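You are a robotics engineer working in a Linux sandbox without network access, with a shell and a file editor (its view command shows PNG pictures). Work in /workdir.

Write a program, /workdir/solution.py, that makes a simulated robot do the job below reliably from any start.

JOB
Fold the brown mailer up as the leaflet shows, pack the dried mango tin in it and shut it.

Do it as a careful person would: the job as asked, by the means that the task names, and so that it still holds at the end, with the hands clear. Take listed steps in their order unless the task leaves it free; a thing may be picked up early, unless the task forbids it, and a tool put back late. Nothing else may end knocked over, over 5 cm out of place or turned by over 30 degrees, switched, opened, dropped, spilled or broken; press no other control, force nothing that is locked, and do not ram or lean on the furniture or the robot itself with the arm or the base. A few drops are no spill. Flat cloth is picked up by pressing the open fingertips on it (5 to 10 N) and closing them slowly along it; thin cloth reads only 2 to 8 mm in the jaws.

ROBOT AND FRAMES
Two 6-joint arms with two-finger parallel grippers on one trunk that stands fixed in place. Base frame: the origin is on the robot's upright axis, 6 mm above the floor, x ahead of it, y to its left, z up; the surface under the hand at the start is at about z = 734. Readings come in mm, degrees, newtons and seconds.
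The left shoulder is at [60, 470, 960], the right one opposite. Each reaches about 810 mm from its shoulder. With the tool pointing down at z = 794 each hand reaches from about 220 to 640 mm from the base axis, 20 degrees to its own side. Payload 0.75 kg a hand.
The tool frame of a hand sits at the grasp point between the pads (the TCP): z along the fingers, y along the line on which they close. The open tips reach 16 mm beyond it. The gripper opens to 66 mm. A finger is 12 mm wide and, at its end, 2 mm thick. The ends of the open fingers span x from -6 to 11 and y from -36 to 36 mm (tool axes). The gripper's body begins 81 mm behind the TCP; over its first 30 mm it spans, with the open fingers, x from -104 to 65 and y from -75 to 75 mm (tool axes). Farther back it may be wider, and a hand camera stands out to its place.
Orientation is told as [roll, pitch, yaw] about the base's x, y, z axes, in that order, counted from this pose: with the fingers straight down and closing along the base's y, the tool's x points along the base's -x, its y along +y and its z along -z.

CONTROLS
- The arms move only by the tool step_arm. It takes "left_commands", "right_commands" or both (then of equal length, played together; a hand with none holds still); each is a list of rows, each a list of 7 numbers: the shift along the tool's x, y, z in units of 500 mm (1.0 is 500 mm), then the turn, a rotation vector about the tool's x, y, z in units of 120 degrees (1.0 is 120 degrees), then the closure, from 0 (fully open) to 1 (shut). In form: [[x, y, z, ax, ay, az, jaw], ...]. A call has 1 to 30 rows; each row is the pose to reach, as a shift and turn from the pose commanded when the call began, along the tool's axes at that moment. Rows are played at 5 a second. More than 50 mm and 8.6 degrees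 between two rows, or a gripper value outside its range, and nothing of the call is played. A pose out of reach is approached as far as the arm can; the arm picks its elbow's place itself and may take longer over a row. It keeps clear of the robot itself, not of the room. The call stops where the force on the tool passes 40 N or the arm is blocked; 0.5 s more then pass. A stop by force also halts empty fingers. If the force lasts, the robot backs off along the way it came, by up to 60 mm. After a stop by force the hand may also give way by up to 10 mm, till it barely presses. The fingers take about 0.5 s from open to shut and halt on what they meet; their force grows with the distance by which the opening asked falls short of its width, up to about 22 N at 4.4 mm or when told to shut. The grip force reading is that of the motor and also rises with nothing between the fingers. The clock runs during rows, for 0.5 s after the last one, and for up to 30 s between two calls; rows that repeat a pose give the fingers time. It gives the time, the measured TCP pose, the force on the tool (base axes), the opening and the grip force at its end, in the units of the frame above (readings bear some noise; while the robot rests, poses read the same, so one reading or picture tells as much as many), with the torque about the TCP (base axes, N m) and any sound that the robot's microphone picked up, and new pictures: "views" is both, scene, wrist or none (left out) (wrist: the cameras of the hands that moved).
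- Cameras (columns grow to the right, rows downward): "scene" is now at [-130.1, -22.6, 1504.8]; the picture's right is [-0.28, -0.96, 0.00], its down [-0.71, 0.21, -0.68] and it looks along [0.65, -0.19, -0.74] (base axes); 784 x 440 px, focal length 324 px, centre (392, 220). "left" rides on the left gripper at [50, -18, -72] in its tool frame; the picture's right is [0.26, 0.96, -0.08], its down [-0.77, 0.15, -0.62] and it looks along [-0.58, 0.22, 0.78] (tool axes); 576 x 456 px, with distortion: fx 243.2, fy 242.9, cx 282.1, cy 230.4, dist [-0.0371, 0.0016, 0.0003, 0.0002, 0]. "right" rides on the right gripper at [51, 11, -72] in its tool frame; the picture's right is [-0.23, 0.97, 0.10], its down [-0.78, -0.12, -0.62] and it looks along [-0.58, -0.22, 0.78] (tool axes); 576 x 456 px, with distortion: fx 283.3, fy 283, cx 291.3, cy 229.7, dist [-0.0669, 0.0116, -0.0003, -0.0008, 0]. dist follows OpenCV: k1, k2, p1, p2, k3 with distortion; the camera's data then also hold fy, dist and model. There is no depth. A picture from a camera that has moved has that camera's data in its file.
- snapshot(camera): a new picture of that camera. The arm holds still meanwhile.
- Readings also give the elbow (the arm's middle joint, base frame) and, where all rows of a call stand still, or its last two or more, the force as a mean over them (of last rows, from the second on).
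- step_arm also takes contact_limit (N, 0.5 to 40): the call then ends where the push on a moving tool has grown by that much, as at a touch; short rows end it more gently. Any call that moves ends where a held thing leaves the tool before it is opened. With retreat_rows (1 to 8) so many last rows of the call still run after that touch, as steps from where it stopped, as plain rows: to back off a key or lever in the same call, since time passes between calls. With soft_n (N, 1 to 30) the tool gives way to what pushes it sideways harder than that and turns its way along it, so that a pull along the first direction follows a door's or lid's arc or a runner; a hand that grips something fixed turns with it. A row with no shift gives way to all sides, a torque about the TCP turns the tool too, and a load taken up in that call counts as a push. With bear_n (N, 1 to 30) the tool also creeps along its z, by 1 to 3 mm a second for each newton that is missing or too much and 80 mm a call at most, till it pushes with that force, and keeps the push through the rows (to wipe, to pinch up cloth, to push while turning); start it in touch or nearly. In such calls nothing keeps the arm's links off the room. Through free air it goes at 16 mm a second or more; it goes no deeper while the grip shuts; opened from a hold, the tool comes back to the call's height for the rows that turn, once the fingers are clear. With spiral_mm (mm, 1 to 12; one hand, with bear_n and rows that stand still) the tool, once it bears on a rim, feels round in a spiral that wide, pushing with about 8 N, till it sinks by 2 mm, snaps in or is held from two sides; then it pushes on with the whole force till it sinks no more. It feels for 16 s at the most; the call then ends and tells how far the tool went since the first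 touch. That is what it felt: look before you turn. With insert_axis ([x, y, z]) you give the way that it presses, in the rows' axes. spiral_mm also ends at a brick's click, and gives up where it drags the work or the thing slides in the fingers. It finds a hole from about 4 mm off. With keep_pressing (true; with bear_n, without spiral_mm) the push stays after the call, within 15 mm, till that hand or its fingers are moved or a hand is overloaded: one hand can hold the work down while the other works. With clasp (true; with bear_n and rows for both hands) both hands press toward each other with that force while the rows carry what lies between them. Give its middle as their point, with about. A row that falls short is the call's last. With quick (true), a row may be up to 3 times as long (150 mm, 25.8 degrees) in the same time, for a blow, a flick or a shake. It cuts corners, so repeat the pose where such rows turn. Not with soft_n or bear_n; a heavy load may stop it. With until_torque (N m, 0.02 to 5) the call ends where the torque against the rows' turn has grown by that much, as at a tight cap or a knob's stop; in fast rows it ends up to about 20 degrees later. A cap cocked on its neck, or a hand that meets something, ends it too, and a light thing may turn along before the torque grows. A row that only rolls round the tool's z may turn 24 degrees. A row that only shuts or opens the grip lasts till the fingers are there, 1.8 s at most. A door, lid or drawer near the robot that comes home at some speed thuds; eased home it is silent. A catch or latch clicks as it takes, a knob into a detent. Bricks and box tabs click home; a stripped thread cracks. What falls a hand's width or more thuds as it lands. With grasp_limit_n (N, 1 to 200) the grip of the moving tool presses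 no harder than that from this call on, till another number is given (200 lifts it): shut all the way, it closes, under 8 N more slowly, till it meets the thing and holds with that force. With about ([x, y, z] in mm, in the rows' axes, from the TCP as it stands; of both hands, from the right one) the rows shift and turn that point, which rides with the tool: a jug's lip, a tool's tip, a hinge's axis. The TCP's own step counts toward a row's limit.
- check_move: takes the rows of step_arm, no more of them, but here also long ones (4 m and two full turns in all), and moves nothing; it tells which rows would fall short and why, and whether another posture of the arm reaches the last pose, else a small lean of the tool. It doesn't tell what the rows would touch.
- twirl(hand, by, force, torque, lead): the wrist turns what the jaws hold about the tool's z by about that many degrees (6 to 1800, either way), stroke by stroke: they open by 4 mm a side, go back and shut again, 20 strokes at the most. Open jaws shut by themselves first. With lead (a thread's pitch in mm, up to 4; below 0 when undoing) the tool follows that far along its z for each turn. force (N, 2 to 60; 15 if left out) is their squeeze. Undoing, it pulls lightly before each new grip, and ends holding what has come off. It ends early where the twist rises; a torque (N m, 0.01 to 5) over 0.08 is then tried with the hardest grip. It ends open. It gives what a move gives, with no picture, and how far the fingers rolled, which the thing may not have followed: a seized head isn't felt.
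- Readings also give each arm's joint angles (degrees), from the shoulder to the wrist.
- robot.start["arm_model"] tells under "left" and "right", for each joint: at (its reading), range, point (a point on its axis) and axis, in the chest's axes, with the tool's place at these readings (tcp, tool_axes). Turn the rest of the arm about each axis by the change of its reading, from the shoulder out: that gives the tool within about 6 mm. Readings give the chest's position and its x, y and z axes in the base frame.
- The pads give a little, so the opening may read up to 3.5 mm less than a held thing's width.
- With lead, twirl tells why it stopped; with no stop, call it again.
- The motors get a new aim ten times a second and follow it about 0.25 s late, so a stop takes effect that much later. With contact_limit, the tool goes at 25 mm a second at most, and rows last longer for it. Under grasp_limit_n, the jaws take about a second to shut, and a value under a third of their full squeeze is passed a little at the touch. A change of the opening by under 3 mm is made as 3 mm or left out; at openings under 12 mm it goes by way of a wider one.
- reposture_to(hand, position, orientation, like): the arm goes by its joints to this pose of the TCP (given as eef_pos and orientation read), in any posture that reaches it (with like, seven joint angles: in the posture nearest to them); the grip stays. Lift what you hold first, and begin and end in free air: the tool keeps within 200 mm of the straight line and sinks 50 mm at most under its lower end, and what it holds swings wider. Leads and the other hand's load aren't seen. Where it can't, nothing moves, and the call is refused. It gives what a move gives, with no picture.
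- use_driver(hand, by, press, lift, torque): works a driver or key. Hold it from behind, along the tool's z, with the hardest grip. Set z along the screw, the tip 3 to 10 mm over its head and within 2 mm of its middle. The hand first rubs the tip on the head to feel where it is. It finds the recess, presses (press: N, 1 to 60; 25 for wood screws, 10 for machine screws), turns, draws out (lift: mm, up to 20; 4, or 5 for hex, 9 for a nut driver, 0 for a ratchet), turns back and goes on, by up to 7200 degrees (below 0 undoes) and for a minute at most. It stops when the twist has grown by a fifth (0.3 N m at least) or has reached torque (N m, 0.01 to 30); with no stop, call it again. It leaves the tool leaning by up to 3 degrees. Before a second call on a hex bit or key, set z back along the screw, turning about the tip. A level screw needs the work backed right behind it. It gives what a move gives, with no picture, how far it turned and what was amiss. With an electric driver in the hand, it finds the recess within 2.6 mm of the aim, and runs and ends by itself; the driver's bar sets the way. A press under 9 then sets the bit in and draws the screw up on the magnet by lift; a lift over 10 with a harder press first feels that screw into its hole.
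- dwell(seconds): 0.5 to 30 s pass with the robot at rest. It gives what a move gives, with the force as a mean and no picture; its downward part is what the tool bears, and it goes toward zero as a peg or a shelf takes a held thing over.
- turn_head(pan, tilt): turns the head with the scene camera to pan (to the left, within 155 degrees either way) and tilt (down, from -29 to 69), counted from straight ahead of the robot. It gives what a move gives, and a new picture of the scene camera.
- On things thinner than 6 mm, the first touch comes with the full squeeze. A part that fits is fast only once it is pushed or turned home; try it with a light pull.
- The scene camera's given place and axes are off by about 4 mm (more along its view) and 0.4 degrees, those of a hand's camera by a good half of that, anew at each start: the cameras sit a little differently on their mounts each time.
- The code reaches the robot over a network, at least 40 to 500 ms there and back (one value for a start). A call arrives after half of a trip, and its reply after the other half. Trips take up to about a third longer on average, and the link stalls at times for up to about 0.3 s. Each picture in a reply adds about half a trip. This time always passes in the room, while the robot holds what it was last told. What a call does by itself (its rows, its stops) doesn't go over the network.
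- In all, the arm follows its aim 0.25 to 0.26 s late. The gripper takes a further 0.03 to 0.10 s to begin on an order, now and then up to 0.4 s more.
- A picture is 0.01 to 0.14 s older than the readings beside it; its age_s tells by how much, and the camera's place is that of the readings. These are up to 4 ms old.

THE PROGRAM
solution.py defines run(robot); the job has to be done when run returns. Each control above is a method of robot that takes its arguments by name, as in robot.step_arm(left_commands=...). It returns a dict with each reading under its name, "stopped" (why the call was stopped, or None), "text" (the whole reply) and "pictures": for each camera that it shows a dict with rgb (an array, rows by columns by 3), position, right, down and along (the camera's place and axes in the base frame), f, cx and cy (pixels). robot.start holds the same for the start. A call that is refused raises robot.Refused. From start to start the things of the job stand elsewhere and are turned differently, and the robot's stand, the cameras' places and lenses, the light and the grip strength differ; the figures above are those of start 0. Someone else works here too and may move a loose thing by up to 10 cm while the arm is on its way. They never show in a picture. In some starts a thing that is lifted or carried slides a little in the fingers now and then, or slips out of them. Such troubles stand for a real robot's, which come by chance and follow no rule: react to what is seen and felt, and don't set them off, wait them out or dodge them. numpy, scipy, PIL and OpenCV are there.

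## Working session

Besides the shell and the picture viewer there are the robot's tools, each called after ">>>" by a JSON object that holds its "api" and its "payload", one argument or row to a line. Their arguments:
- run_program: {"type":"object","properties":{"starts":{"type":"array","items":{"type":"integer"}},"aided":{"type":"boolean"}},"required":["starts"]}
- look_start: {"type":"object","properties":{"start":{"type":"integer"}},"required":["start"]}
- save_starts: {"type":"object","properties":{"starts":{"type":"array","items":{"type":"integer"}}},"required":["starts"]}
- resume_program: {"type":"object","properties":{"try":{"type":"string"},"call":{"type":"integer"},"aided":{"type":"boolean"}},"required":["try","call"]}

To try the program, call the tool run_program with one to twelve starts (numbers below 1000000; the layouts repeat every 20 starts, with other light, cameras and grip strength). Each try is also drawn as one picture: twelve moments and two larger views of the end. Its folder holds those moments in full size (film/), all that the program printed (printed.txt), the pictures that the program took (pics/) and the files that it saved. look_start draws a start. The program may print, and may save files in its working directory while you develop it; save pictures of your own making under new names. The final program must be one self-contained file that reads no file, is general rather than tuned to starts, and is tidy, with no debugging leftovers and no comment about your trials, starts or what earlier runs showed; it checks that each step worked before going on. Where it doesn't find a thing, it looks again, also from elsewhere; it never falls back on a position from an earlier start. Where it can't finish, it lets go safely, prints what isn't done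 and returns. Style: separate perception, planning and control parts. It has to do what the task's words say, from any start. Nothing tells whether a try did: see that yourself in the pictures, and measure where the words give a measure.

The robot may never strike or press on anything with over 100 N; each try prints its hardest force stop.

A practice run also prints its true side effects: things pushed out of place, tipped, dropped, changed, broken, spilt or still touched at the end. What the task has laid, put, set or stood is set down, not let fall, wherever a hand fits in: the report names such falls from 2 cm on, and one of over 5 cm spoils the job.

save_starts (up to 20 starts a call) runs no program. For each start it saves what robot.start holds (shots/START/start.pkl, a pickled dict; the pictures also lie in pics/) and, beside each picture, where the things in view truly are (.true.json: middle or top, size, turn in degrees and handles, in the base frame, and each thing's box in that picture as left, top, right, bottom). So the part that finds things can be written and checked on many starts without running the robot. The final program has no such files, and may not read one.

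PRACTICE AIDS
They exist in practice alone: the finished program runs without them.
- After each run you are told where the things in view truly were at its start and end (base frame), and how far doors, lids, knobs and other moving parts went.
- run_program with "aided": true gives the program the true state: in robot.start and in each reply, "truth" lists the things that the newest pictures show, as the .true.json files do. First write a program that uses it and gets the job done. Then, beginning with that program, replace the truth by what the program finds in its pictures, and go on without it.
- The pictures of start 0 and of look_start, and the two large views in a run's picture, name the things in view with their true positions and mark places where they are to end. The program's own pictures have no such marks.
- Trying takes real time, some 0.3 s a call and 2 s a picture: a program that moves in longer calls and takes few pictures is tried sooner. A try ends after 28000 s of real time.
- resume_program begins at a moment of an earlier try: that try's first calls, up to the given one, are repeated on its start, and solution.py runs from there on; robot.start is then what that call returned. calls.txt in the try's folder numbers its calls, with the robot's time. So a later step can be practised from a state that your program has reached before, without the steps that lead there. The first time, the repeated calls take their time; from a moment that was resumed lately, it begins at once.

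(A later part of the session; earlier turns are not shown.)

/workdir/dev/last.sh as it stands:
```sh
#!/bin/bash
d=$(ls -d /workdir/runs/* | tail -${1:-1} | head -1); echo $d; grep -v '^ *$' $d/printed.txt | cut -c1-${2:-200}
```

```bash
cd /workdir; dev/last.sh
```

```text
/workdir/runs/043_start0
  File "solution.py", line 1615, in main
    Tap.verbose=1; j.lift_front(); j.raise_front(); Tap.verbose=2
  File "solution.py", line 1501, in lift_front
    holder = self.prise(('front ear', side), (131 * side, -97.3), np.array([.45 * side, -.89, 0]), 35, [(75 * side, 15)])
  File "solution.py", line 1468, in prise
    self.touch_down({hand: slide[0]} if attempt else {hand: slide[0], OTHER[hand]: holder})
  File "solution.py", line 1380, in touch_down
    self.approach({hand: shifted(pose, HOVER * Z) for hand, pose in poses.items()})
  File "solution.py", line 1374, in approach
    self.travel({hand: in_world(pose, before) for hand, pose in poses.items()})
  File "solution.py", line 1364, in travel
    routes[hand] = [(self.arms.joints(hand, pose), pose.gap) for pose in poses]
  File "solution.py", line 1250, in joints
    raise Setback(f'out of reach of the {hand} arm')
<run_path>.Setback: out of reach of the right arm
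```

```bash
cd /workdir && wc -l src/*.py && cat src/10_base.py src/20_mailer.py
```

```text
   73 src/10_base.py
  155 src/20_mailer.py
   91 src/30_arm.py
  310 src/40_belief.py
  201 src/45_find.py
   47 src/47_eyes.py
  108 src/50_plan.py
  182 src/55_choose.py
  171 src/60_control.py
  206 src/70_job.py
 1544 total
"""Fold the mailer, pack the tin and shut the lid.  Units: mm, degrees, newtons.

Parts: models (mailer, arm), perception, planning, control, and the job itself.
"""
import re
from collections import namedtuple
from copy import copy
from functools import lru_cache
from itertools import product

import cv2
import numpy as np
from scipy.spatial.transform import Rotation

X, Y, Z = np.eye(3)
RAD = np.pi / 180
norm = np.linalg.norm


def sin(angle):
    return np.sin(np.radians(angle))


def cos(angle):
    return np.cos(np.radians(angle))


def atan2(y, x):
    return np.degrees(np.arctan2(y, x))


def acos(value):
    return np.degrees(np.arccos(np.clip(value, -1, 1)))


def wrap(angle, period=360):
    return (angle + period / 2) % period - period / 2


def unit(vector):
    return vector / np.maximum(norm(vector, axis=-1, keepdims=True), 1e-9)


def dot(a, b):
    return (a * b).sum(-1)


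def turn(vector):
    """Rotation matrices of rotation vectors."""
    vector = np.asarray(vector, float)
    return Rotation.from_rotvec(vector.reshape(-1, 3) * RAD).as_matrix().reshape(vector.shape + (3,))


def about(axis, angle):
    return turn(np.multiply.outer(angle, axis))


def turn_between(first, second):
    return Rotation.from_matrix(second @ first.T).as_rotvec() / RAD


def apply(matrix, vector):
    return (matrix @ np.asarray(vector, float)[..., None])[..., 0]


def grid(*axes):
    return np.stack(np.meshgrid(*axes, indexing='ij'), -1).reshape(-1, len(axes)).astype(float)


class Setback(Exception):
    """A step did not go as planned; it may be tried again."""


# ======================================================================================
# Model of the mailer.  Its frame: origin on the table under the middle of the floor,
# u along the front wall, v toward the lid.  Side -1 is at negative u, side +1 opposite.
# ======================================================================================
CARD = 3.0
Panel = namedtuple('Panel', 'parent pivot out outline')


def rectangle(u0, u1, v0, v1):
    return [(u0, v0), (u1, v0), (u1, v1), (u0, v1)]


def mirrored(outline, su=1, sv=1):
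    return [(su * u, sv * v) for u, v in outline[::su * sv]]


def cut_pattern():
    """The panels of the flat blank, each with its crease and its outline, parents first."""
    notch = [(0.1, -100), (5.5, -101.5), (9.5, -105.5), (11, -111.3), (87.4, -111.3), (87.4, -56.5)]
    tuck = [(75, 219), (74.6, 246), (72.6, 253.7), (68.7, 259.3), (63, 263.2), (54.5, 266.3)]
    ear = [(87.4, 59.6), (135.5, 59.6), (139.5, 64), (139.5, 93), (113, 106.5), (87.4, 108.5)]
    wing = [(79.5, 113), (89, 116), (99, 123.5), (107, 132.5), (114.5, 143.5), (123, 159), (123, 197),
            (79.5, 213)]
    inner = [(202, 18.7), (205, 21.2), (205, 39), (202, 41.4), (202, 51.3), (150.7, 54.2)]
    rows = [('floor', None, 0, Y, rectangle(-90.7, 90.7, -56.5, 56.5)),
            ('front', 'floor', 56.5, -Y, notch + mirrored(notch, -1)),
            ('back', 'floor', 56.5, Y, rectangle(-87.4, 87.4, 56.5, 109.5)),
            ('lid', 'back', 109.5, Y, rectangle(-79.5, 79.5, 109.5, 219)),
            ('tuck', 'lid', 219, Y, tuck + mirrored(tuck, -1))]
    for s in (-1, 1):
        rows += [(('front ear', s), 'front', 87.4, s * X, mirrored(ear, s, -1)),
                 (('back ear', s), 'back', 87.4, s * X, mirrored(ear, s)),
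                 (('wing', s), 'lid', 79.5, s * X, mirrored(wing, s)),
                 (('outer', s), 'floor', 90.7, s * X, mirrored(rectangle(90.7, 143.8, -57.8, 57.8), s)),
                 (('top', s), ('outer', s), 143.8, s * X, mirrored(rectangle(143.8, 150.7, -53.9, 53.9), s)),
                 (('inner', s), ('top', s), 150.7, s * X, mirrored(mirrored(inner, 1, -1) + inner, s))]
    index = {row[0]: k for k, row in enumerate(rows)}
    return index, [Panel(index.get(parent), out * reach + Z * CARD / 2, out, np.array(outline, float))
                   for _, parent, reach, out, outline in rows]


PANEL, PANELS = cut_pattern()
N_MAILER = 3 + len(PANELS)
SLOTS = [np.array(mirrored(rectangle(81.2, 85.8, 18.2, 42), su, sv)[::-1]) for su in (-1, 1) for sv in (-1, 1)]
SHEET_ORIGIN, SHEET_SCALE = np.array([-220, -130]), 4


def draw_sheet():
    sheet = np.full((420 * SHEET_SCALE, 440 * SHEET_SCALE), 255, np.uint8)
    for k, outline in [(k, panel.outline) for k, panel in enumerate(PANELS)] + [(255, slot) for slot in SLOTS]:
        cv2.fillPoly(sheet, [np.int32(np.round((outline - SHEET_ORIGIN) * SHEET_SCALE))], k)
    return sheet


SHEET = draw_sheet()


def panel_at(points):
    """Which panel lies at these places of the flat blank (255: none)."""
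    cell = np.clip((points[..., :2] - SHEET_ORIGIN) * SHEET_SCALE + .5, 0, np.array(SHEET.shape[::-1]) - 1)
    return SHEET[cell[..., 1].astype(int), cell[..., 0].astype(int)]


def sample_edges(spacing=5):
    """Points along all outlines: their panel, their place on the blank and their outward normal."""
    rows = []
    for k, outline in [(k, panel.outline) for k, panel in enumerate(PANELS)] + [(0, slot) for slot in SLOTS]:
        for a, b in zip(outline, np.roll(outline, -1, 0)):
            count, (du, dv) = int(norm(b - a) / spacing), unit(b - a)
            rows += [(k, *(a + (b - a) * (i + .5) / count), CARD / 2, dv, -du, 0) for i in range(count)]
    rows = np.array(rows)
    return rows[:, 0].astype(int), rows[:, 1:4], rows[:, 4:]


def sample_faces(spacing=12):
    points = grid(np.arange(-198, 199, spacing), np.arange(-106, 265, spacing), [CARD / 2])
    points = points[panel_at(points) < 255]
    return panel_at(points).astype(int), points


def lineage():
    """[i, k] tells whether the crease of panel k moves panel i."""
    moved = np.eye(len(PANELS), dtype=bool)
    for k, panel in enumerate(PANELS[1:], 1):
        moved[k] |= moved[panel.parent]
    return moved


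EDGE_PANEL, EDGE_POINT, EDGE_NORMAL = sample_edges()
FACE_PANEL, FACE_POINT = sample_faces()
MOVED_BY = lineage()
PIVOTS = np.array([panel.pivot for panel in PANELS])
AXES = np.cross([panel.out for panel in PANELS], Z)


def crease(name):
    """Where a crease's angle is kept in a mailer's state."""
    return 3 + PANEL[name]


class Mailer:
    """The mailer in one state: x, y, table height, yaw, then the angles of all creases."""

    def __init__(self, state):
        self.state = state = np.array(state[:N_MAILER], float)
        self.origin, self.yaw = state[:3], state[3]
        bends = turn(AXES * state[3:, None])
        self.R, self.t = np.empty_like(bends), np.empty_like(PIVOTS)
        self.R[0], self.t[0] = about(Z, self.yaw), self.origin
        for k, panel in enumerate(PANELS[1:], 1):
            self.R[k] = self.R[panel.parent] @ bends[k]
            self.t[k] = self.t[panel.parent] + (self.R[panel.parent] - self.R[k]) @ panel.pivot
        self.axes = self.R[0]

    def __getitem__(self, name):
        return self.state[crease(name)]

    def bent(self, angles):
        state = self.state.copy()
        for name, angle in angles.items():
            state[crease(name)] = angle
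        return Mailer(state)

    def placed(self, x, y, yaw):
        return Mailer(np.r_[x, y, self.state[2], yaw, self.state[4:]])

    def unplaced(self):
        return Mailer(np.r_[0, 0, 0, 0, self.state[4:]])

    def locate(self, panels, points):
        """Where places of the flat blank are now."""
        return apply(self.R[panels], points) + self.t[panels]

    def world(self, points):
        return np.asarray(points, float) @ self.axes.T + self.origin

    def local(self, points):
        return (points - self.origin) @ self.axes

    def surface(self):
        return np.vstack([self.locate(FACE_PANEL, FACE_POINT), self.locate(EDGE_PANEL, EDGE_POINT)[::2]])

    def cast(self, eye, rays):
        """The distance and the panel of the first card that each ray meets."""
        starts = np.einsum('kji,kj->ki', self.R, eye - self.t)[:, None]
        ways = rays @ self.R
        depth = (CARD / 2 - starts[..., 2]) / np.where(abs(ways[..., 2]) < 1e-6, 1e-6, ways[..., 2])
        hit = panel_at(starts + depth[..., None] * ways) == np.arange(len(PANELS))[:, None]
        depth = np.where(hit & (depth > 0), depth, np.inf)
        return depth.min(0), depth.argmin(0)


FLAT = Mailer(np.zeros(N_MAILER))
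```

```bash
cd /workdir && cat src/30_arm.py src/50_plan.py
```

```text
# ======================================================================================
# Model of the arms
# ======================================================================================
HANDS = ('left', 'right')
OTHER = {'left': 'right', 'right': 'left'}
SIDE = {'left': 1, 'right': -1}
SHOULDER = {hand: np.array([60.1, 470 * SIDE[hand], 959.9]) for hand in HANDS}
UPPER_ARM, FOREARM, HAND_LENGTH = np.array([60., 0, 300]), 300., 199.7
JOINT_LOW, JOINT_HIGH = np.array([-175, -104, 2, -175, -105, -175]), np.array([175, 70, 178, 175, 126, 175])
TIP = np.array([3.4, 0, 16.5])
OPEN = 66.
DECK = np.array([[[-300, -600, 840], [155, 600, 895]]], float)

Pose = namedtuple('Pose', 'p R gap push', defaults=(0., np.zeros(3)))
Pose.__doc__ = 'A hand: the point between its fingertips, its axes, its opening, the force it exerts.'


class Chain:
    """The links of one arm at the joint angles q."""

    def __init__(self, hand, q):
        s = -SIDE[hand]
        steps = turn([s * q[0] * Z, q[1] * Y, q[2] * Y, s * q[3] * Z, q[4] * Y, s * q[5] * Z])
        frames = [steps[0]]
        for step in steps[1:]:
            frames.append(frames[-1] @ step)
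        self.upper, self.fore, self.R = frames[1], frames[2], frames[5]
        self.elbow = SHOULDER[hand] + self.upper @ UPPER_ARM
        self.wrist = self.elbow + self.fore[:, 2] * FOREARM
        self.tcp = self.wrist + self.R[:, 2] * HAND_LENGTH
        self.tip = self.tcp + self.R @ TIP
        self.axes = apply(np.array(frames), [s * Z, Y, Y, s * Z, Y, s * Z])
        joints = np.array([SHOULDER[hand]] * 2 + [self.elbow] + [self.wrist] * 3)
        self.levers = np.cross(self.axes, self.tip - joints)


def solve_joints(hand, tip, R):
    """Joint angles for fingertip poses, and how far each is from the end of the arm's reach."""
    s, upper, crank = -SIDE[hand], norm(UPPER_ARM), atan2(UPPER_ARM[0], UPPER_ARM[2])
    wrist = tip - R @ (TIP + Z * HAND_LENGTH) - SHOULDER[hand]
    span = norm(wrist, axis=-1)
    waist, slope = atan2(wrist[..., 1], wrist[..., 0]), acos(wrist[..., 2] / span)
    near = acos((upper ** 2 + span ** 2 - FOREARM ** 2) / (2 * upper * span))
    far = acos((FOREARM ** 2 + span ** 2 - upper ** 2) / (2 * FOREARM * span))
    W = np.swapaxes(about(Z, waist) @ about(Y, slope + far), -1, -2) @ R
    q = [s * waist, slope - near - crank, near + far + crank, s * atan2(W[..., 1, 2], W[..., 0, 2]),
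         acos(W[..., 2, 2]), s * atan2(W[..., 2, 1], -W[..., 2, 0])]
    return np.stack(q, -1), upper + FOREARM - span


def flipped_wrist(q):
    return wrap(q * [1, 1, 1, 1, -1, 1] + [0, 0, 0, 180, 0, 180])


@lru_cache(maxsize=512)
def hand_boxes(hand, gap):
    """Boxes round a hand, as low and high corners from its fingertips: fingers first, camera last."""
    slices = [(-8, 8, 9, -16, 0), (-15, 12, 16, -32, -16), (-22, 18, 22, -50, -32), (-30, 26, 25, -96, -50)]
    boxes = [[(x0, min(s * gap / 2, s * (gap / 2 + thick)), z0), (x1, max(s * gap / 2, s * (gap / 2 + thick)), z1)]
             for x0, x1, thick, z0, z1 in slices for s in (-1, 1)]
    eye = -15 * SIDE[hand]
    boxes += [[(-26, -76, -128), (24, 76, -94)], [(-44, -22, -165), (22, 22, -96)],
              [(-32, -32, -250), (30, 32, -160)], [(-108, -23, -158), (-44, 23, -102)],
              [(24, eye - 20, -118), (66, eye + 20, -82)]]
    return np.array(boxes, float)


@lru_cache(maxsize=512)
def hand_points(hand, gap):
    """Points on the outside of a hand, from its fingertips: 32 on the fingers, then the body."""
    rings = [(-5, 5, 2, 0), (-13, 10, 11, -22), (-21, 17, 22, -47), (-30, 26, 25, -73)]
    fingers = [(x, s * (gap / 2 + y), z)
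               for x0, x1, thick, z in rings for s in (-1, 1) for x in (x0, x1) for y in (0, thick)]
    body = [grid(*(np.linspace(a, b, int((b - a) / 30) + 2) for a, b in zip(*box)))
            for box in hand_boxes(hand, gap)[8:]]
    return np.vstack([fingers] + body)


def box_distance(points, boxes):
    """The distance from each point to the nearest box; below zero inside."""
    beyond = np.maximum(boxes[:, 0] - points[..., None, :], points[..., None, :] - boxes[:, 1])
    return (norm(np.maximum(beyond, 0), axis=-1) + np.minimum(beyond.max(-1), 0)).min(-1)


def box_hides(eye, points, boxes):
    """Whether any box lies between the eye and each point."""
    way = (points - eye)[:, None, None] + 1e-9
    cuts = (boxes - eye) / way
    return (np.maximum(cuts.min(2).max(-1), 0) < np.minimum(cuts.max(2).min(-1), 1)).any(1)


# ======================================================================================
# Planning: the paths of the fingers, in the mailer's own frame
# ======================================================================================
HOLD, FEEL, CREASE_TORQUE = 18., 4., 1.3
HOVER, AJAR = 25., 5.


def attitude(hand, heading=0., lean=0., back=0., spin=0.):
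    """Tool axes: leaning to the hand's own side and back toward the robot, then turned by heading."""
    s = SIDE[hand]
    return about(Z, heading) @ about(X, -s * lean) @ about(Y, -back) @ about(Z, -s * spin) * [-1, 1, -1]


def rest_pose(hand):
    return Pose(np.array([270, 370 * SIDE[hand], 975.]), attitude(hand, spin=70), OPEN)


def watch_pose(hand, focus):
    return Pose(np.array([max(focus[0] - 90, 265), focus[1] + 200 * SIDE[hand], focus[2] + 150]),
                attitude(hand, lean=12, spin=50), OPEN)


def in_world(pose, mailer):
    return Pose(mailer.world(pose.p), mailer.axes @ pose.R, pose.gap, mailer.axes @ pose.push)


def shifted(pose, shift):
    return Pose(pose.p + shift, pose.R, pose.gap)


def tin_grip(hand, place, height, lean):
    """Across the tin's width, leaning along its length."""
    R = attitude(hand, place[2] - 90, lean, spin=90)
    return Pose(np.r_[place[:2], height + 21] + 11 * R[:, 2], R, OPEN)


class Hinge:
    """Polar coordinates round one crease, at some place along it."""

    def __init__(self, mailer, name, along):
        own, panel = mailer.unplaced(), PANELS[PANEL[name]]
        self.centre = own.locate(panel.parent, panel.pivot + along * abs(np.cross(panel.out, Z)))
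        self.out, self.up = own.R[panel.parent] @ panel.out, own.R[panel.parent][:, 2]
        self.torque = CREASE_TORQUE * np.ptp(panel.outline @ np.cross(panel.out, Z)[:2])

    def radial(self, angle):
        return cos(angle) * self.out + sin(angle) * self.up

    def at(self, radius, angle, behind=0.):
        return self.centre + radius * self.radial(angle) - behind * self.radial(angle + 90)


def spatula(hand, out, tip, gap=OPEN, push=np.zeros(3), lean=54, back=0):
    """A hand that leans toward out, with the tip of its lower finger at tip."""
    R = attitude(hand, atan2(out[1], out[0]) - 90 * SIDE[hand], lean, back)
    return Pose(tip - SIDE[hand] * R[:, 1] * gap / 2, R, gap, push)


def prise_paths(hand, name, point, normal, angle, lean, force):
    """Slide along the table against an edge of the flat blank; lift it by friction about a crease; let go."""
    hinge = Hinge(FLAT, name, 0)
    arm = np.r_[point, CARD / 2] - hinge.centre
    lever = arm @ hinge.out

    def pose(beyond, rise, inward=0., upward=0., lean=lean):
        R = about(AXES[PANEL[name]], rise / lever / RAD)
        return spatula(hand, normal, hinge.centre + R @ (arm + beyond * normal), lean=lean,
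                       push=R @ (upward * Z - inward * normal))

    arc = angle * RAD * lever
    lift = [pose(-5, 2 * share - 1, force, FEEL * (share - 1)) for share in np.linspace(.2, 1, 6) ** 2]
    lift += [pose(-5 - 2 * share, arc * share, force, hinge.torque / lever * min(4 * share, 1))
             for share in np.linspace(np.sqrt(2.5 / arc), 1, 9) ** 2]
    return [pose(9, 0, 0, -FEEL), pose(-5, -1, force, -FEEL)], lift, [pose(14, arc * .9), pose(16, 22, lean=54)]


def corner_path(hand, side):
    """Get under a raised front ear, slide to its root and lift the front wall there."""
    hinge = Hinge(FLAT, 'front', 95 * side)
    path = [spatula(hand, -Y, np.array([u * side, v, z]), push=push) for u, v, z, push in (
        (126, -116, 3, 0 * Y), (126, -93, 3, Y), (122, -93, 8, Y + Z), (95, -101, 4, 2 * (Y + Z - side * X)))]
    path += [spatula(hand, -Y, hinge.at(44, angle), push=5 * hinge.radial(angle + 90) + Y - 2 * side * X)
             for angle in (10, 22, 35)]
    return path + [spatula(hand, -Y, hinge.at(75, 20))]


def chain_path(hand, mailer, angles):
    """Raise the back wall by pushing under the end of the lid, which gives a little at its own crease."""
    hinge, path = Hinge(mailer, 'back', 14), []
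    for angle in angles:
        lid = Hinge(mailer.bent({'back': angle}), 'lid', 14)
        bend = min(.6 * angle, 20)
        path.append(spatula(hand, Y, lid.at(95, bend, 4), AJAR, lid.radial(bend + 90) * hinge.torque / 140))
    return [spatula(hand, Y, hinge.at(radius, 0) + 4 * Z, AJAR) for radius in (195, 153)] + path


def braced(holder, path, share=.5):
    """The holding hand pushes back against a share of what the working hand pushes along the table."""
    return [holder._replace(push=holder.push - share * pose.push * [1, 1, 0]) for pose in path]


def fold_path(hand, hinge, radius, first, last):
    """Push a flap round its crease, against its spring."""
    return [spatula(hand, hinge.out, hinge.at(radius, angle, 2), OPEN if angle < 100 else AJAR,
                    hinge.radial(angle + 90) * hinge.torque / radius)
            for angle in np.linspace(first, last, int(abs(last - first) / 15) + 2)]
```

```bash
cd /workdir && cat src/55_choose.py src/60_control.py
```

```text
# ======================================================================================
# Planning: choosing among poses and places.  A cost of 0 is roomy; one of 100 is tight.
# ======================================================================================
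BLANK_MIDDLE = np.array([0, 55., 0])


def lack(distance, margin):
    return np.maximum(margin - distance, 0) ** 2


def thinned(points, spacing=10):
    return points[np.unique(np.round(points / spacing), axis=0, return_index=True)[1]]


def body(hand, pose):
    return hand_points(hand, round(pose.gap)) @ pose.R.T + pose.p


def strain(hand, p, R):
    """The cost of nearing the joints' limits, a straight wrist or a straight arm."""
    q, spare = solve_joints(hand, p, R)
    room = np.minimum(q - JOINT_LOW, JOINT_HIGH - q)
    return lack(room * [1, 3, 1, .5, 1, 1], 15).sum(-1) + lack(abs(q[..., 4]), 18) + lack(spare, 15)


def crowding(hand, pose, points, margin, fingers=True):
    """The cost of a hand's nearing these points."""
    points = (points - pose.p) @ pose.R
    points = points[(abs(points - [-20, 0, -125]) < np.add([88, 76, 125], margin)).all(1)]
    boxes = hand_boxes(hand, round(pose.gap))[0 if fingers else 8:]
    return lack(box_distance(points, boxes).min(), margin) if len(points) else 0.


def slid(mailer, shift, yaw):
    """The mailer shifted, and turned about the middle of its blank."""
    turned = mailer.placed(0, 0, mailer.yaw + yaw)
    return mailer.placed(*(mailer.world(BLANK_MIDDLE) + shift - turned.world(BLANK_MIDDLE))[:2], turned.yaw)


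class Planner:
    def __init__(self, belief):
        self.belief = belief

    def tin_points(self, place=None):
        place = self.belief.tin if place is None else place
        if place is None:
            return np.zeros((0, 3))
        return on_table(place, self.belief.x[2], grid(np.linspace(-.5, .5, 7), [-.5, 0, .5], [0, .5, 1]) * TIN)

    def room(self, hand, pose):
        """The cost of a hand's nearing the table, the robot's deck or the leaflet."""
        points, height, site = body(hand, pose), self.belief.x[2], self.belief.site
        cost = lack(points[32:, 2].min() - height, 12) + lack(box_distance(points, DECK).min(), 20)
        return cost + (lack(site.from_leaflet(points, height).min(), 25) if site else 0)

    def effort(self, hand, poses):
        return max(strain(hand, pose.p, pose.R) + self.room(hand, pose) for pose in poses)

    def footing(self, mailer):
        """The cost of the mailer's nearing the leaflet or the table's edge."""
        site, rim = self.belief.site, mailer.locate(EDGE_PANEL[::4], EDGE_POINT[::4])
        inland = site.inland(rim)
        return (lack(site.from_leaflet(rim, mailer.origin[2]).min(), 20) + lack(inland, 20).mean() / 20
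                + lack(inland[EDGE_PANEL[::4] == 0].min(), 20) / 10)

    def route(self, hand, start, goal, obstacles):
        """Poses between which the arm can swing by its joints from start to goal."""
        def cost(poses):
            worst = 0
            for a, b in zip(poses, poses[1:]):
                (qa, _), (qb, _) = solve_joints(hand, a.p, a.R), solve_joints(hand, b.p, b.R)
                for share in np.linspace(0, 1, int(norm(b.p - a.p) / 20 + norm(qb - qa) / 15) + 3)[1:]:
                    chain = Chain(hand, qa + (qb - qa) * share)
                    pose = Pose(chain.tip, chain.R, a.gap + (b.gap - a.gap) * share)
                    worst = max(worst, self.room(hand, pose) + crowding(hand, pose, obstacles, 12)
                                + lack(body(hand, pose)[:, 2].min() - self.belief.x[2], 12))
            return worst + sum(strain(hand, pose.p, pose.R) for pose in poses[1:-1]) / 10

        lifts = [None] + [Z * up + Y * SIDE[hand] * out for up, out in ((40, 0), (30, 70), (100, 30), (160, 100))]
        best, unavoidable = (np.inf,), max(cost([start, start]), cost([goal, goal]))
        for i, k in sorted(product(range(len(lifts)), repeat=2), key=sum):
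            poses = [start] + [shifted(pose, lifts[n]) for pose, n in ((start, i), (goal, k)) if n] + [goal]
            best = min(best, (cost(poses) + i + k, i, k, poses))
            if best[0] <= unavoidable + i + k + 2:
                break
        return best[-1][1:]

    def holder(self, hand, spots, states, other_poses):
        """How to press on one of these spots, clear of the other hand and of the card as it moves."""
        mailer = states[0]
        other = thinned(np.vstack([body(OTHER[hand], in_world(pose, mailer)) for pose in other_poses]))
        card = thinned(np.vstack([state.surface() for state in states] + [self.tin_points()]))
        card = card[card[:, 2] > mailer.origin[2] + 10]

        def cost(pose):
            pose = in_world(pose, mailer)
            return (self.effort(hand, [pose, shifted(pose, HOVER * Z)]) + crowding(hand, pose, other, 30) / 4
                    + crowding(hand, pose, card, 16) / 2)

        options = [Pose(np.r_[spot, CARD + 1], attitude(hand, -mailer.yaw, lean, back), 0, -HOLD * Z)
                   for spot, lean, back in product(spots, (40, 30, 20, 10, 0), (0, 15))]
        return min(options, key=cost)

    def drag(self, goal):
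        """The next stroke that slides the flat blank toward goal: a spot for each hand, and the blank's states."""
        mailer = self.belief.mailer
        shift, yaw = goal.world(BLANK_MIDDLE) - mailer.world(BLANK_MIDDLE), wrap(goal.yaw - mailer.yaw)
        spots = np.vstack([grid([-55, 0, 55], [-30, 30, 83, 135, 195], [CARD + 1]),
                           grid([-117, 117], [-30, 30], [CARD + 1]), grid([-55, 55], [-84], [CARD + 1])])
        apart, options = norm(spots[:, None] - spots, axis=-1), []
        for share, angle in product((1, .5, 0), {np.clip(yaw, -most, most) for most in (110, 80, 50, 25, 0)}):
            states = [slid(mailer, shift * share * t, angle * t) for t in np.linspace(0, 1, 13)]
            cost = max(map(self.footing, states[1:])) - share * norm(shift) - 2 * abs(angle)
            single = {hand: np.array([self.effort(hand, [drag_pose(hand, state, spot) for state in states[::6]])
                                      + sum(lack(self.belief.site.inland(state.world(spot)), 30) for state in states[::6])
                                      for spot in spots]) for hand in HANDS}
            y = np.array([state.world(spots)[:, 1] for state in states])
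            pairs = (single['left'][:, None] + single['right'] + lack((y[:, :, None] - y[:, None]).min(0), 80)
                     + lack(apart, 170) / 50 + abs(apart - 200) / 50)
            left, right = np.unravel_index(pairs.argmin(), pairs.shape)
            options.append((cost + pairs.min(), {'left': spots[left], 'right': spots[right]}, states))
            for hand in HANDS if angle == 0 else ():
                alone = single[hand] + norm(spots - BLANK_MIDDLE, axis=1) / 20
                options.append((cost + alone.min() + 30, {hand: spots[alone.argmin()]}, states))
        return min((option for option in options if norm(option[2][-1].state - mailer.state) > 1),
                   key=lambda option: option[0])[1:]

    def station(self, mailer, yaws, middle, trials):
        """Where the mailer should lie, near one of these yaws, for the hands to take the trial poses."""
        def cost(x, y, yaw):
            state = centred(x, y, yaw)
            return (self.footing(state) + abs(wrap(yaw - mailer.yaw)) / 3
                    + norm([(x - 370) / 25, y / 15, wrap(yaw, 90) / 4]) ** 2
                    + sum(self.effort(hand, [shifted(in_world(pose, state), dx * X) for dx in (-12, 12)])
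                          + lack(self.belief.site.inland(state.world(pose.p)), 30) for hand, pose in trials(state)))

        def centred(x, y, yaw):
            return mailer.placed(*(np.array([x, y]) - mailer.placed(0, 0, yaw).world(middle)[:2]), yaw)

        places = grid(np.arange(270, 460, 20), np.arange(-75, 76, 25), np.add.outer(yaws, [-16, -8, 0, 8, 16]).ravel())
        return centred(*min(places, key=lambda place: cost(*place)))

    def tin_grips(self, places):
        """The ways of holding the tin at each of these places in turn, cheapest first: cost, hand, poses."""
        options = []
        for hand, flip, lean in product(HANDS, (0, 180), (-20, 0, 10, 20, 30)):
            poses = [tin_grip(hand, place + flip * Z, self.belief.x[2], lean) for place in places]
            rolls = [solve_joints(hand, pose.p, pose.R)[0][5] for pose in poses]
            cost = self.effort(hand, poses + [shifted(pose, 70 * Z) for pose in poses])
            options.append((cost + abs(lean) / 5 + np.abs(rolls).max() / 30 + lack(-np.ptp(rolls), -150), hand, flip, lean))
        return min(options)

    def parking(self, states, trials, box):
        """A place for the tin, out of the way of this work and fit to take it into the box; None if it is there."""
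        site, tin, height = self.belief.site, self.belief.tin, self.belief.x[2]
        busy = [slid(a, (b.world(BLANK_MIDDLE) - a.world(BLANK_MIDDLE)) * t, wrap(b.yaw - a.yaw) * r).surface()
                for a, b in zip(states, states[1:]) for t, r in grid(np.linspace(0, 1, 4), np.linspace(0, 1, 7))]
        busy = thinned(np.vstack(busy + [body(hand, pose) for hand, pose in trials]), 25)
        busy = busy[busy[:, 2] < height + 70]

        def cost(place):
            corners = tin_corners(place, height)
            near = box_distance((busy - np.r_[place[:2], height]) @ about(Z, place[2]), TIN_BOX).min()
            return (lack(near, 40) / 4 + lack(site.inland(corners).min(), 45) / 4
                    + lack(site.from_leaflet(corners, height).min(), 30))

        def handling(place):
            return min(self.tin_grips([place, box + flip * Z])[0] for flip in (0, 180))

        if cost(tin) - lack(site.inland(tin_corners(tin, height)).min(), 45) / 4 + handling(tin) < 60:
            return None
        places = grid(np.arange(230, 620, 25), np.arange(-500, 501, 25), tin[2] + np.arange(-90, 90, 22.5))
        places = places[(site.inland(places) > 40) & (norm((places - box)[:, :2], axis=1) > 220)]
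        costs = np.array([cost(place) + norm((place - tin) / [25, 25, 15]) for place in places])
        return places[min(np.argsort(costs)[:40], key=lambda k: costs[k] + handling(places[k])
                          + self.tin_grips([tin, places[k]])[0])]


def drag_pose(hand, mailer, spot):
    return Pose(mailer.world(spot), attitude(hand, lean=35), 0, -12 * Z)


# ======================================================================================
# Control
# ======================================================================================
JOINT_STIFFNESS = np.array([60, 275, 275, 78, 110, 10.4]) * 1000 * RAD
JOINT_SAG = np.array([0, -.38, .15, .15, -.2, 0])
JOINT_FRICTION = np.array([.08, .85, .33, .2, .2, .2])
ROWS_PER_CALL = 30


def tool_axes(orientation):
    return Rotation.from_euler('xyz', orientation, degrees=True).as_matrix() * [-1, 1, -1]


def read_joints(reply, hand):
    return np.delete(np.array(reply[hand + '_joint angles'], float), 2)


def blend(a, b, share):
    return Pose(a.p + (b.p - a.p) * share, turn(turn_between(a.R, b.R) * share) @ a.R,
                a.gap + (b.gap - a.gap) * share, a.push + (b.push - a.push) * share)


class Drive:
    """Turns the wanted joint angles of one soft arm into the rows that bring it there."""

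    def __init__(self, hand, reply):
        self.hand, self.gap = hand, float(reply[hand + '_width'])
        self.anchor(reply)

    def anchor(self, reply):
        self.q, self.push = read_joints(reply, self.hand), np.zeros(3)
        self.sense = self.load = np.zeros(6)
        self.sent = np.array(reply[self.hand + '_eef_pos'], float), tool_axes(reply[self.hand + '_orientation'])

    def realign(self, reply):
        """In free air the arm rests where it is wanted; if not, the robot holds another aim than the one sent."""
        q = read_joints(reply, self.hand)
        wanted, found = Chain(self.hand, self.q), Chain(self.hand, q)
        astray = norm(found.tip - wanted.tip) > 9 or norm(turn_between(wanted.R, found.R)) > 2.5
        if astray:
            aim = Chain(self.hand, q + JOINT_SAG + JOINT_FRICTION * self.sense)
            self.q, self.sent = q, (aim.tcp, aim.R)
        return astray

    def rows(self, steps):
        """Each joint is told to go farther by its sag, its friction and its share of the push."""
        (p, R), rows = self.sent, []
        for q, self.gap, self.push in steps:
            load = Chain(self.hand, q).levers @ self.push / JOINT_STIFFNESS
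            self.sense = np.clip(self.sense + (q + load - self.q - self.load) / .06, -1, 1)
            self.q, self.load = q, load
            aim = Chain(self.hand, q + JOINT_SAG + JOINT_FRICTION * self.sense + load)
            self.sent = aim.tcp, aim.R
            rows.append(np.r_[(aim.tcp - p) @ R / 500, turn_between(R, aim.R) @ R / 120,
                              np.clip(1 - self.gap / OPEN, 0, 1)].tolist())
        return rows


class Arms:
    """Moves the true fingertips, as the belief places them."""

    def __init__(self, robot, belief):
        self.robot, self.belief, self.reply = robot, belief, robot.start
        self.drives = {hand: Drive(hand, robot.start) for hand in HANDS}

    def aim(self, hand):
        drive = self.drives[hand]
        return Pose(*self.belief.true_pose(hand, drive.q), drive.gap, drive.push)

    def actual(self, hand):
        return Pose(*self.belief.true_pose(hand, read_joints(self.reply, hand)), self.reply[hand + '_width'])

    def joints(self, hand, pose, near=None):
        """The joint readings at which the hand truly has this pose."""
        p, R = pose.p, pose.R
        for _ in range(3):
            q, spare = solve_joints(hand, p, R)
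            if near is not None:
                q = min(q, flipped_wrist(q), key=lambda option: abs(option - near).sum())
            error = self.belief.arm_error(hand, q)
            p, R = pose.p - error[:3], turn(-error[3:]) @ pose.R
        if spare < 0:
            raise Setback(f'out of reach of the {hand} arm')
        return q

    def move(self, paths, stride=30, twist=7, **options):
        """Go through poses on straight lines, the hands in step; stride and twist are per row."""
        poses = {hand: self.aim(hand) for hand in paths}
        joints = {hand: self.drives[hand].q for hand in paths}
        steps = {hand: [] for hand in paths}
        for k in range(max(map(len, paths.values()))):
            legs = {hand: (poses[hand], path[min(k, len(path) - 1)]) for hand, path in paths.items()}
            count = 1 + int(max(max(norm(b.p - a.p) / stride, norm(turn_between(a.R, b.R)) / twist,
                                    norm(b.push - a.push) / 4, abs(b.gap - a.gap) / 20)
                                for a, b in legs.values()))
            for (hand, (a, b)), i in product(legs.items(), range(count)):
                poses[hand] = pose = blend(a, b, (i + 1) / count)
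                joints[hand] = self.joints(hand, pose, joints[hand])
                steps[hand].append((joints[hand], pose.gap, pose.push))
        self.play(steps, **options)

    def swing(self, routes, retries=2):
        """Go through free air by the joints; a route lists joint angles with openings."""
        steps = {hand: [] for hand in routes}
        for hand, route in routes.items():
            q, gap = self.drives[hand].q, self.drives[hand].gap
            for goal, goal_gap in route:
                links = [Chain(hand, q + (goal - q) * share) for share in np.linspace(0, 1, 9)]
                count = 1 + int(8 * max(max(norm(b.tcp - a.tcp) / 32, norm(turn_between(a.R, b.R)) / 6.5,
                                            abs(goal - q).max() / 120) for a, b in zip(links, links[1:])))
                steps[hand] += [(q + (goal - q) * share, gap + (goal_gap - gap) * share, np.zeros(3))
                                for share in np.arange(1, count + 1) / count]
                q, gap = goal, goal_gap
        self.play(steps)
        astray = {hand: route[-1:] for hand, route in routes.items() if self.drives[hand].realign(self.reply)}
        if astray and not retries:
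            raise Setback('an arm does not arrive')
        if astray:
            self.swing(astray, retries - 1)

    def bears(self, hand):
        """Whether something holds the fingertips up from where the motors would take them."""
        drive = self.drives[hand]
        return Chain(hand, read_joints(self.reply, hand)).tip[2] - Chain(hand, drive.q + drive.load).tip[2] > 2.5

    def land(self, poses):
        """Lower the fingertips till they bear on what lies at these poses, and learn their height from it."""
        depths = dict.fromkeys(poses, 4)
        while max(depths.values()) < 20:
            self.move({hand: [shifted(pose, -depths[hand] * Z)] for hand, pose in poses.items()}, stride=9)
            floating = [hand for hand in poses if not self.bears(hand)]
            if not floating:
                for hand, pose in poses.items():
                    if self.actual(hand).p[2] > pose.p[2] + 10:
                        raise Setback(f'the {hand} hand came down on something')
                for hand, height in [(hand, pose.p[2] - self.belief.x[2]) for hand, pose in poses.items()]:
                    self.belief.touch(hand, read_joints(self.reply, hand), height)
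                return
            depths.update({hand: depths[hand] + 3 for hand in floating})
        raise Setback('the fingers found nothing to bear on')

    def pictures(self):
        self.play({hand: [(drive.q, drive.gap, drive.push)] for hand, drive in self.drives.items()}, views='both')
        return self.reply

    def play(self, steps, pause=0, **options):
        """Send the steps in as few calls as may be, and carry on where a call ends early for a harmless reason."""
        length = max(map(len, steps.values())) + pause
        steps = {hand: rows + rows[-1:] * (length - len(rows)) for hand, rows in steps.items()}
        first = 0
        while first < length:
            for hand, rows in steps.items():
                options[hand + '_commands'] = copy(self.drives[hand]).rows(rows[first:first + ROWS_PER_CALL])
            self.reply = self.robot.step_arm(**options)
            reason = self.reply['stopped']
            short = re.search(r'out of reach.*?row (\d+).*?(?:short by ([\d.]+) mm|$)', self.reply['text'], re.M)
            last = re.search(r'row (\d+)', reason) if reason else short
            played = int(last.group(1)) if last else ROWS_PER_CALL
            for hand, rows in steps.items():
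                self.drives[hand].rows(rows[first:first + played])
            for hand in HANDS if reason else ():
                self.drives[hand].anchor(self.reply)
            first += played
            if reason and 'left the tool' in reason:
                self.play({hand: [(self.drives[hand].q * (1 - share) + q * share, gap, push * share)
                                  for q, gap, push in rows[:first][-1:] for share in (.25, .5, .75, 1)]
                           for hand, rows in steps.items()})
            elif reason or short and float(short.group(2) or 99) > 4:
                raise Setback(f'the move was {reason or "out of reach"}')
```

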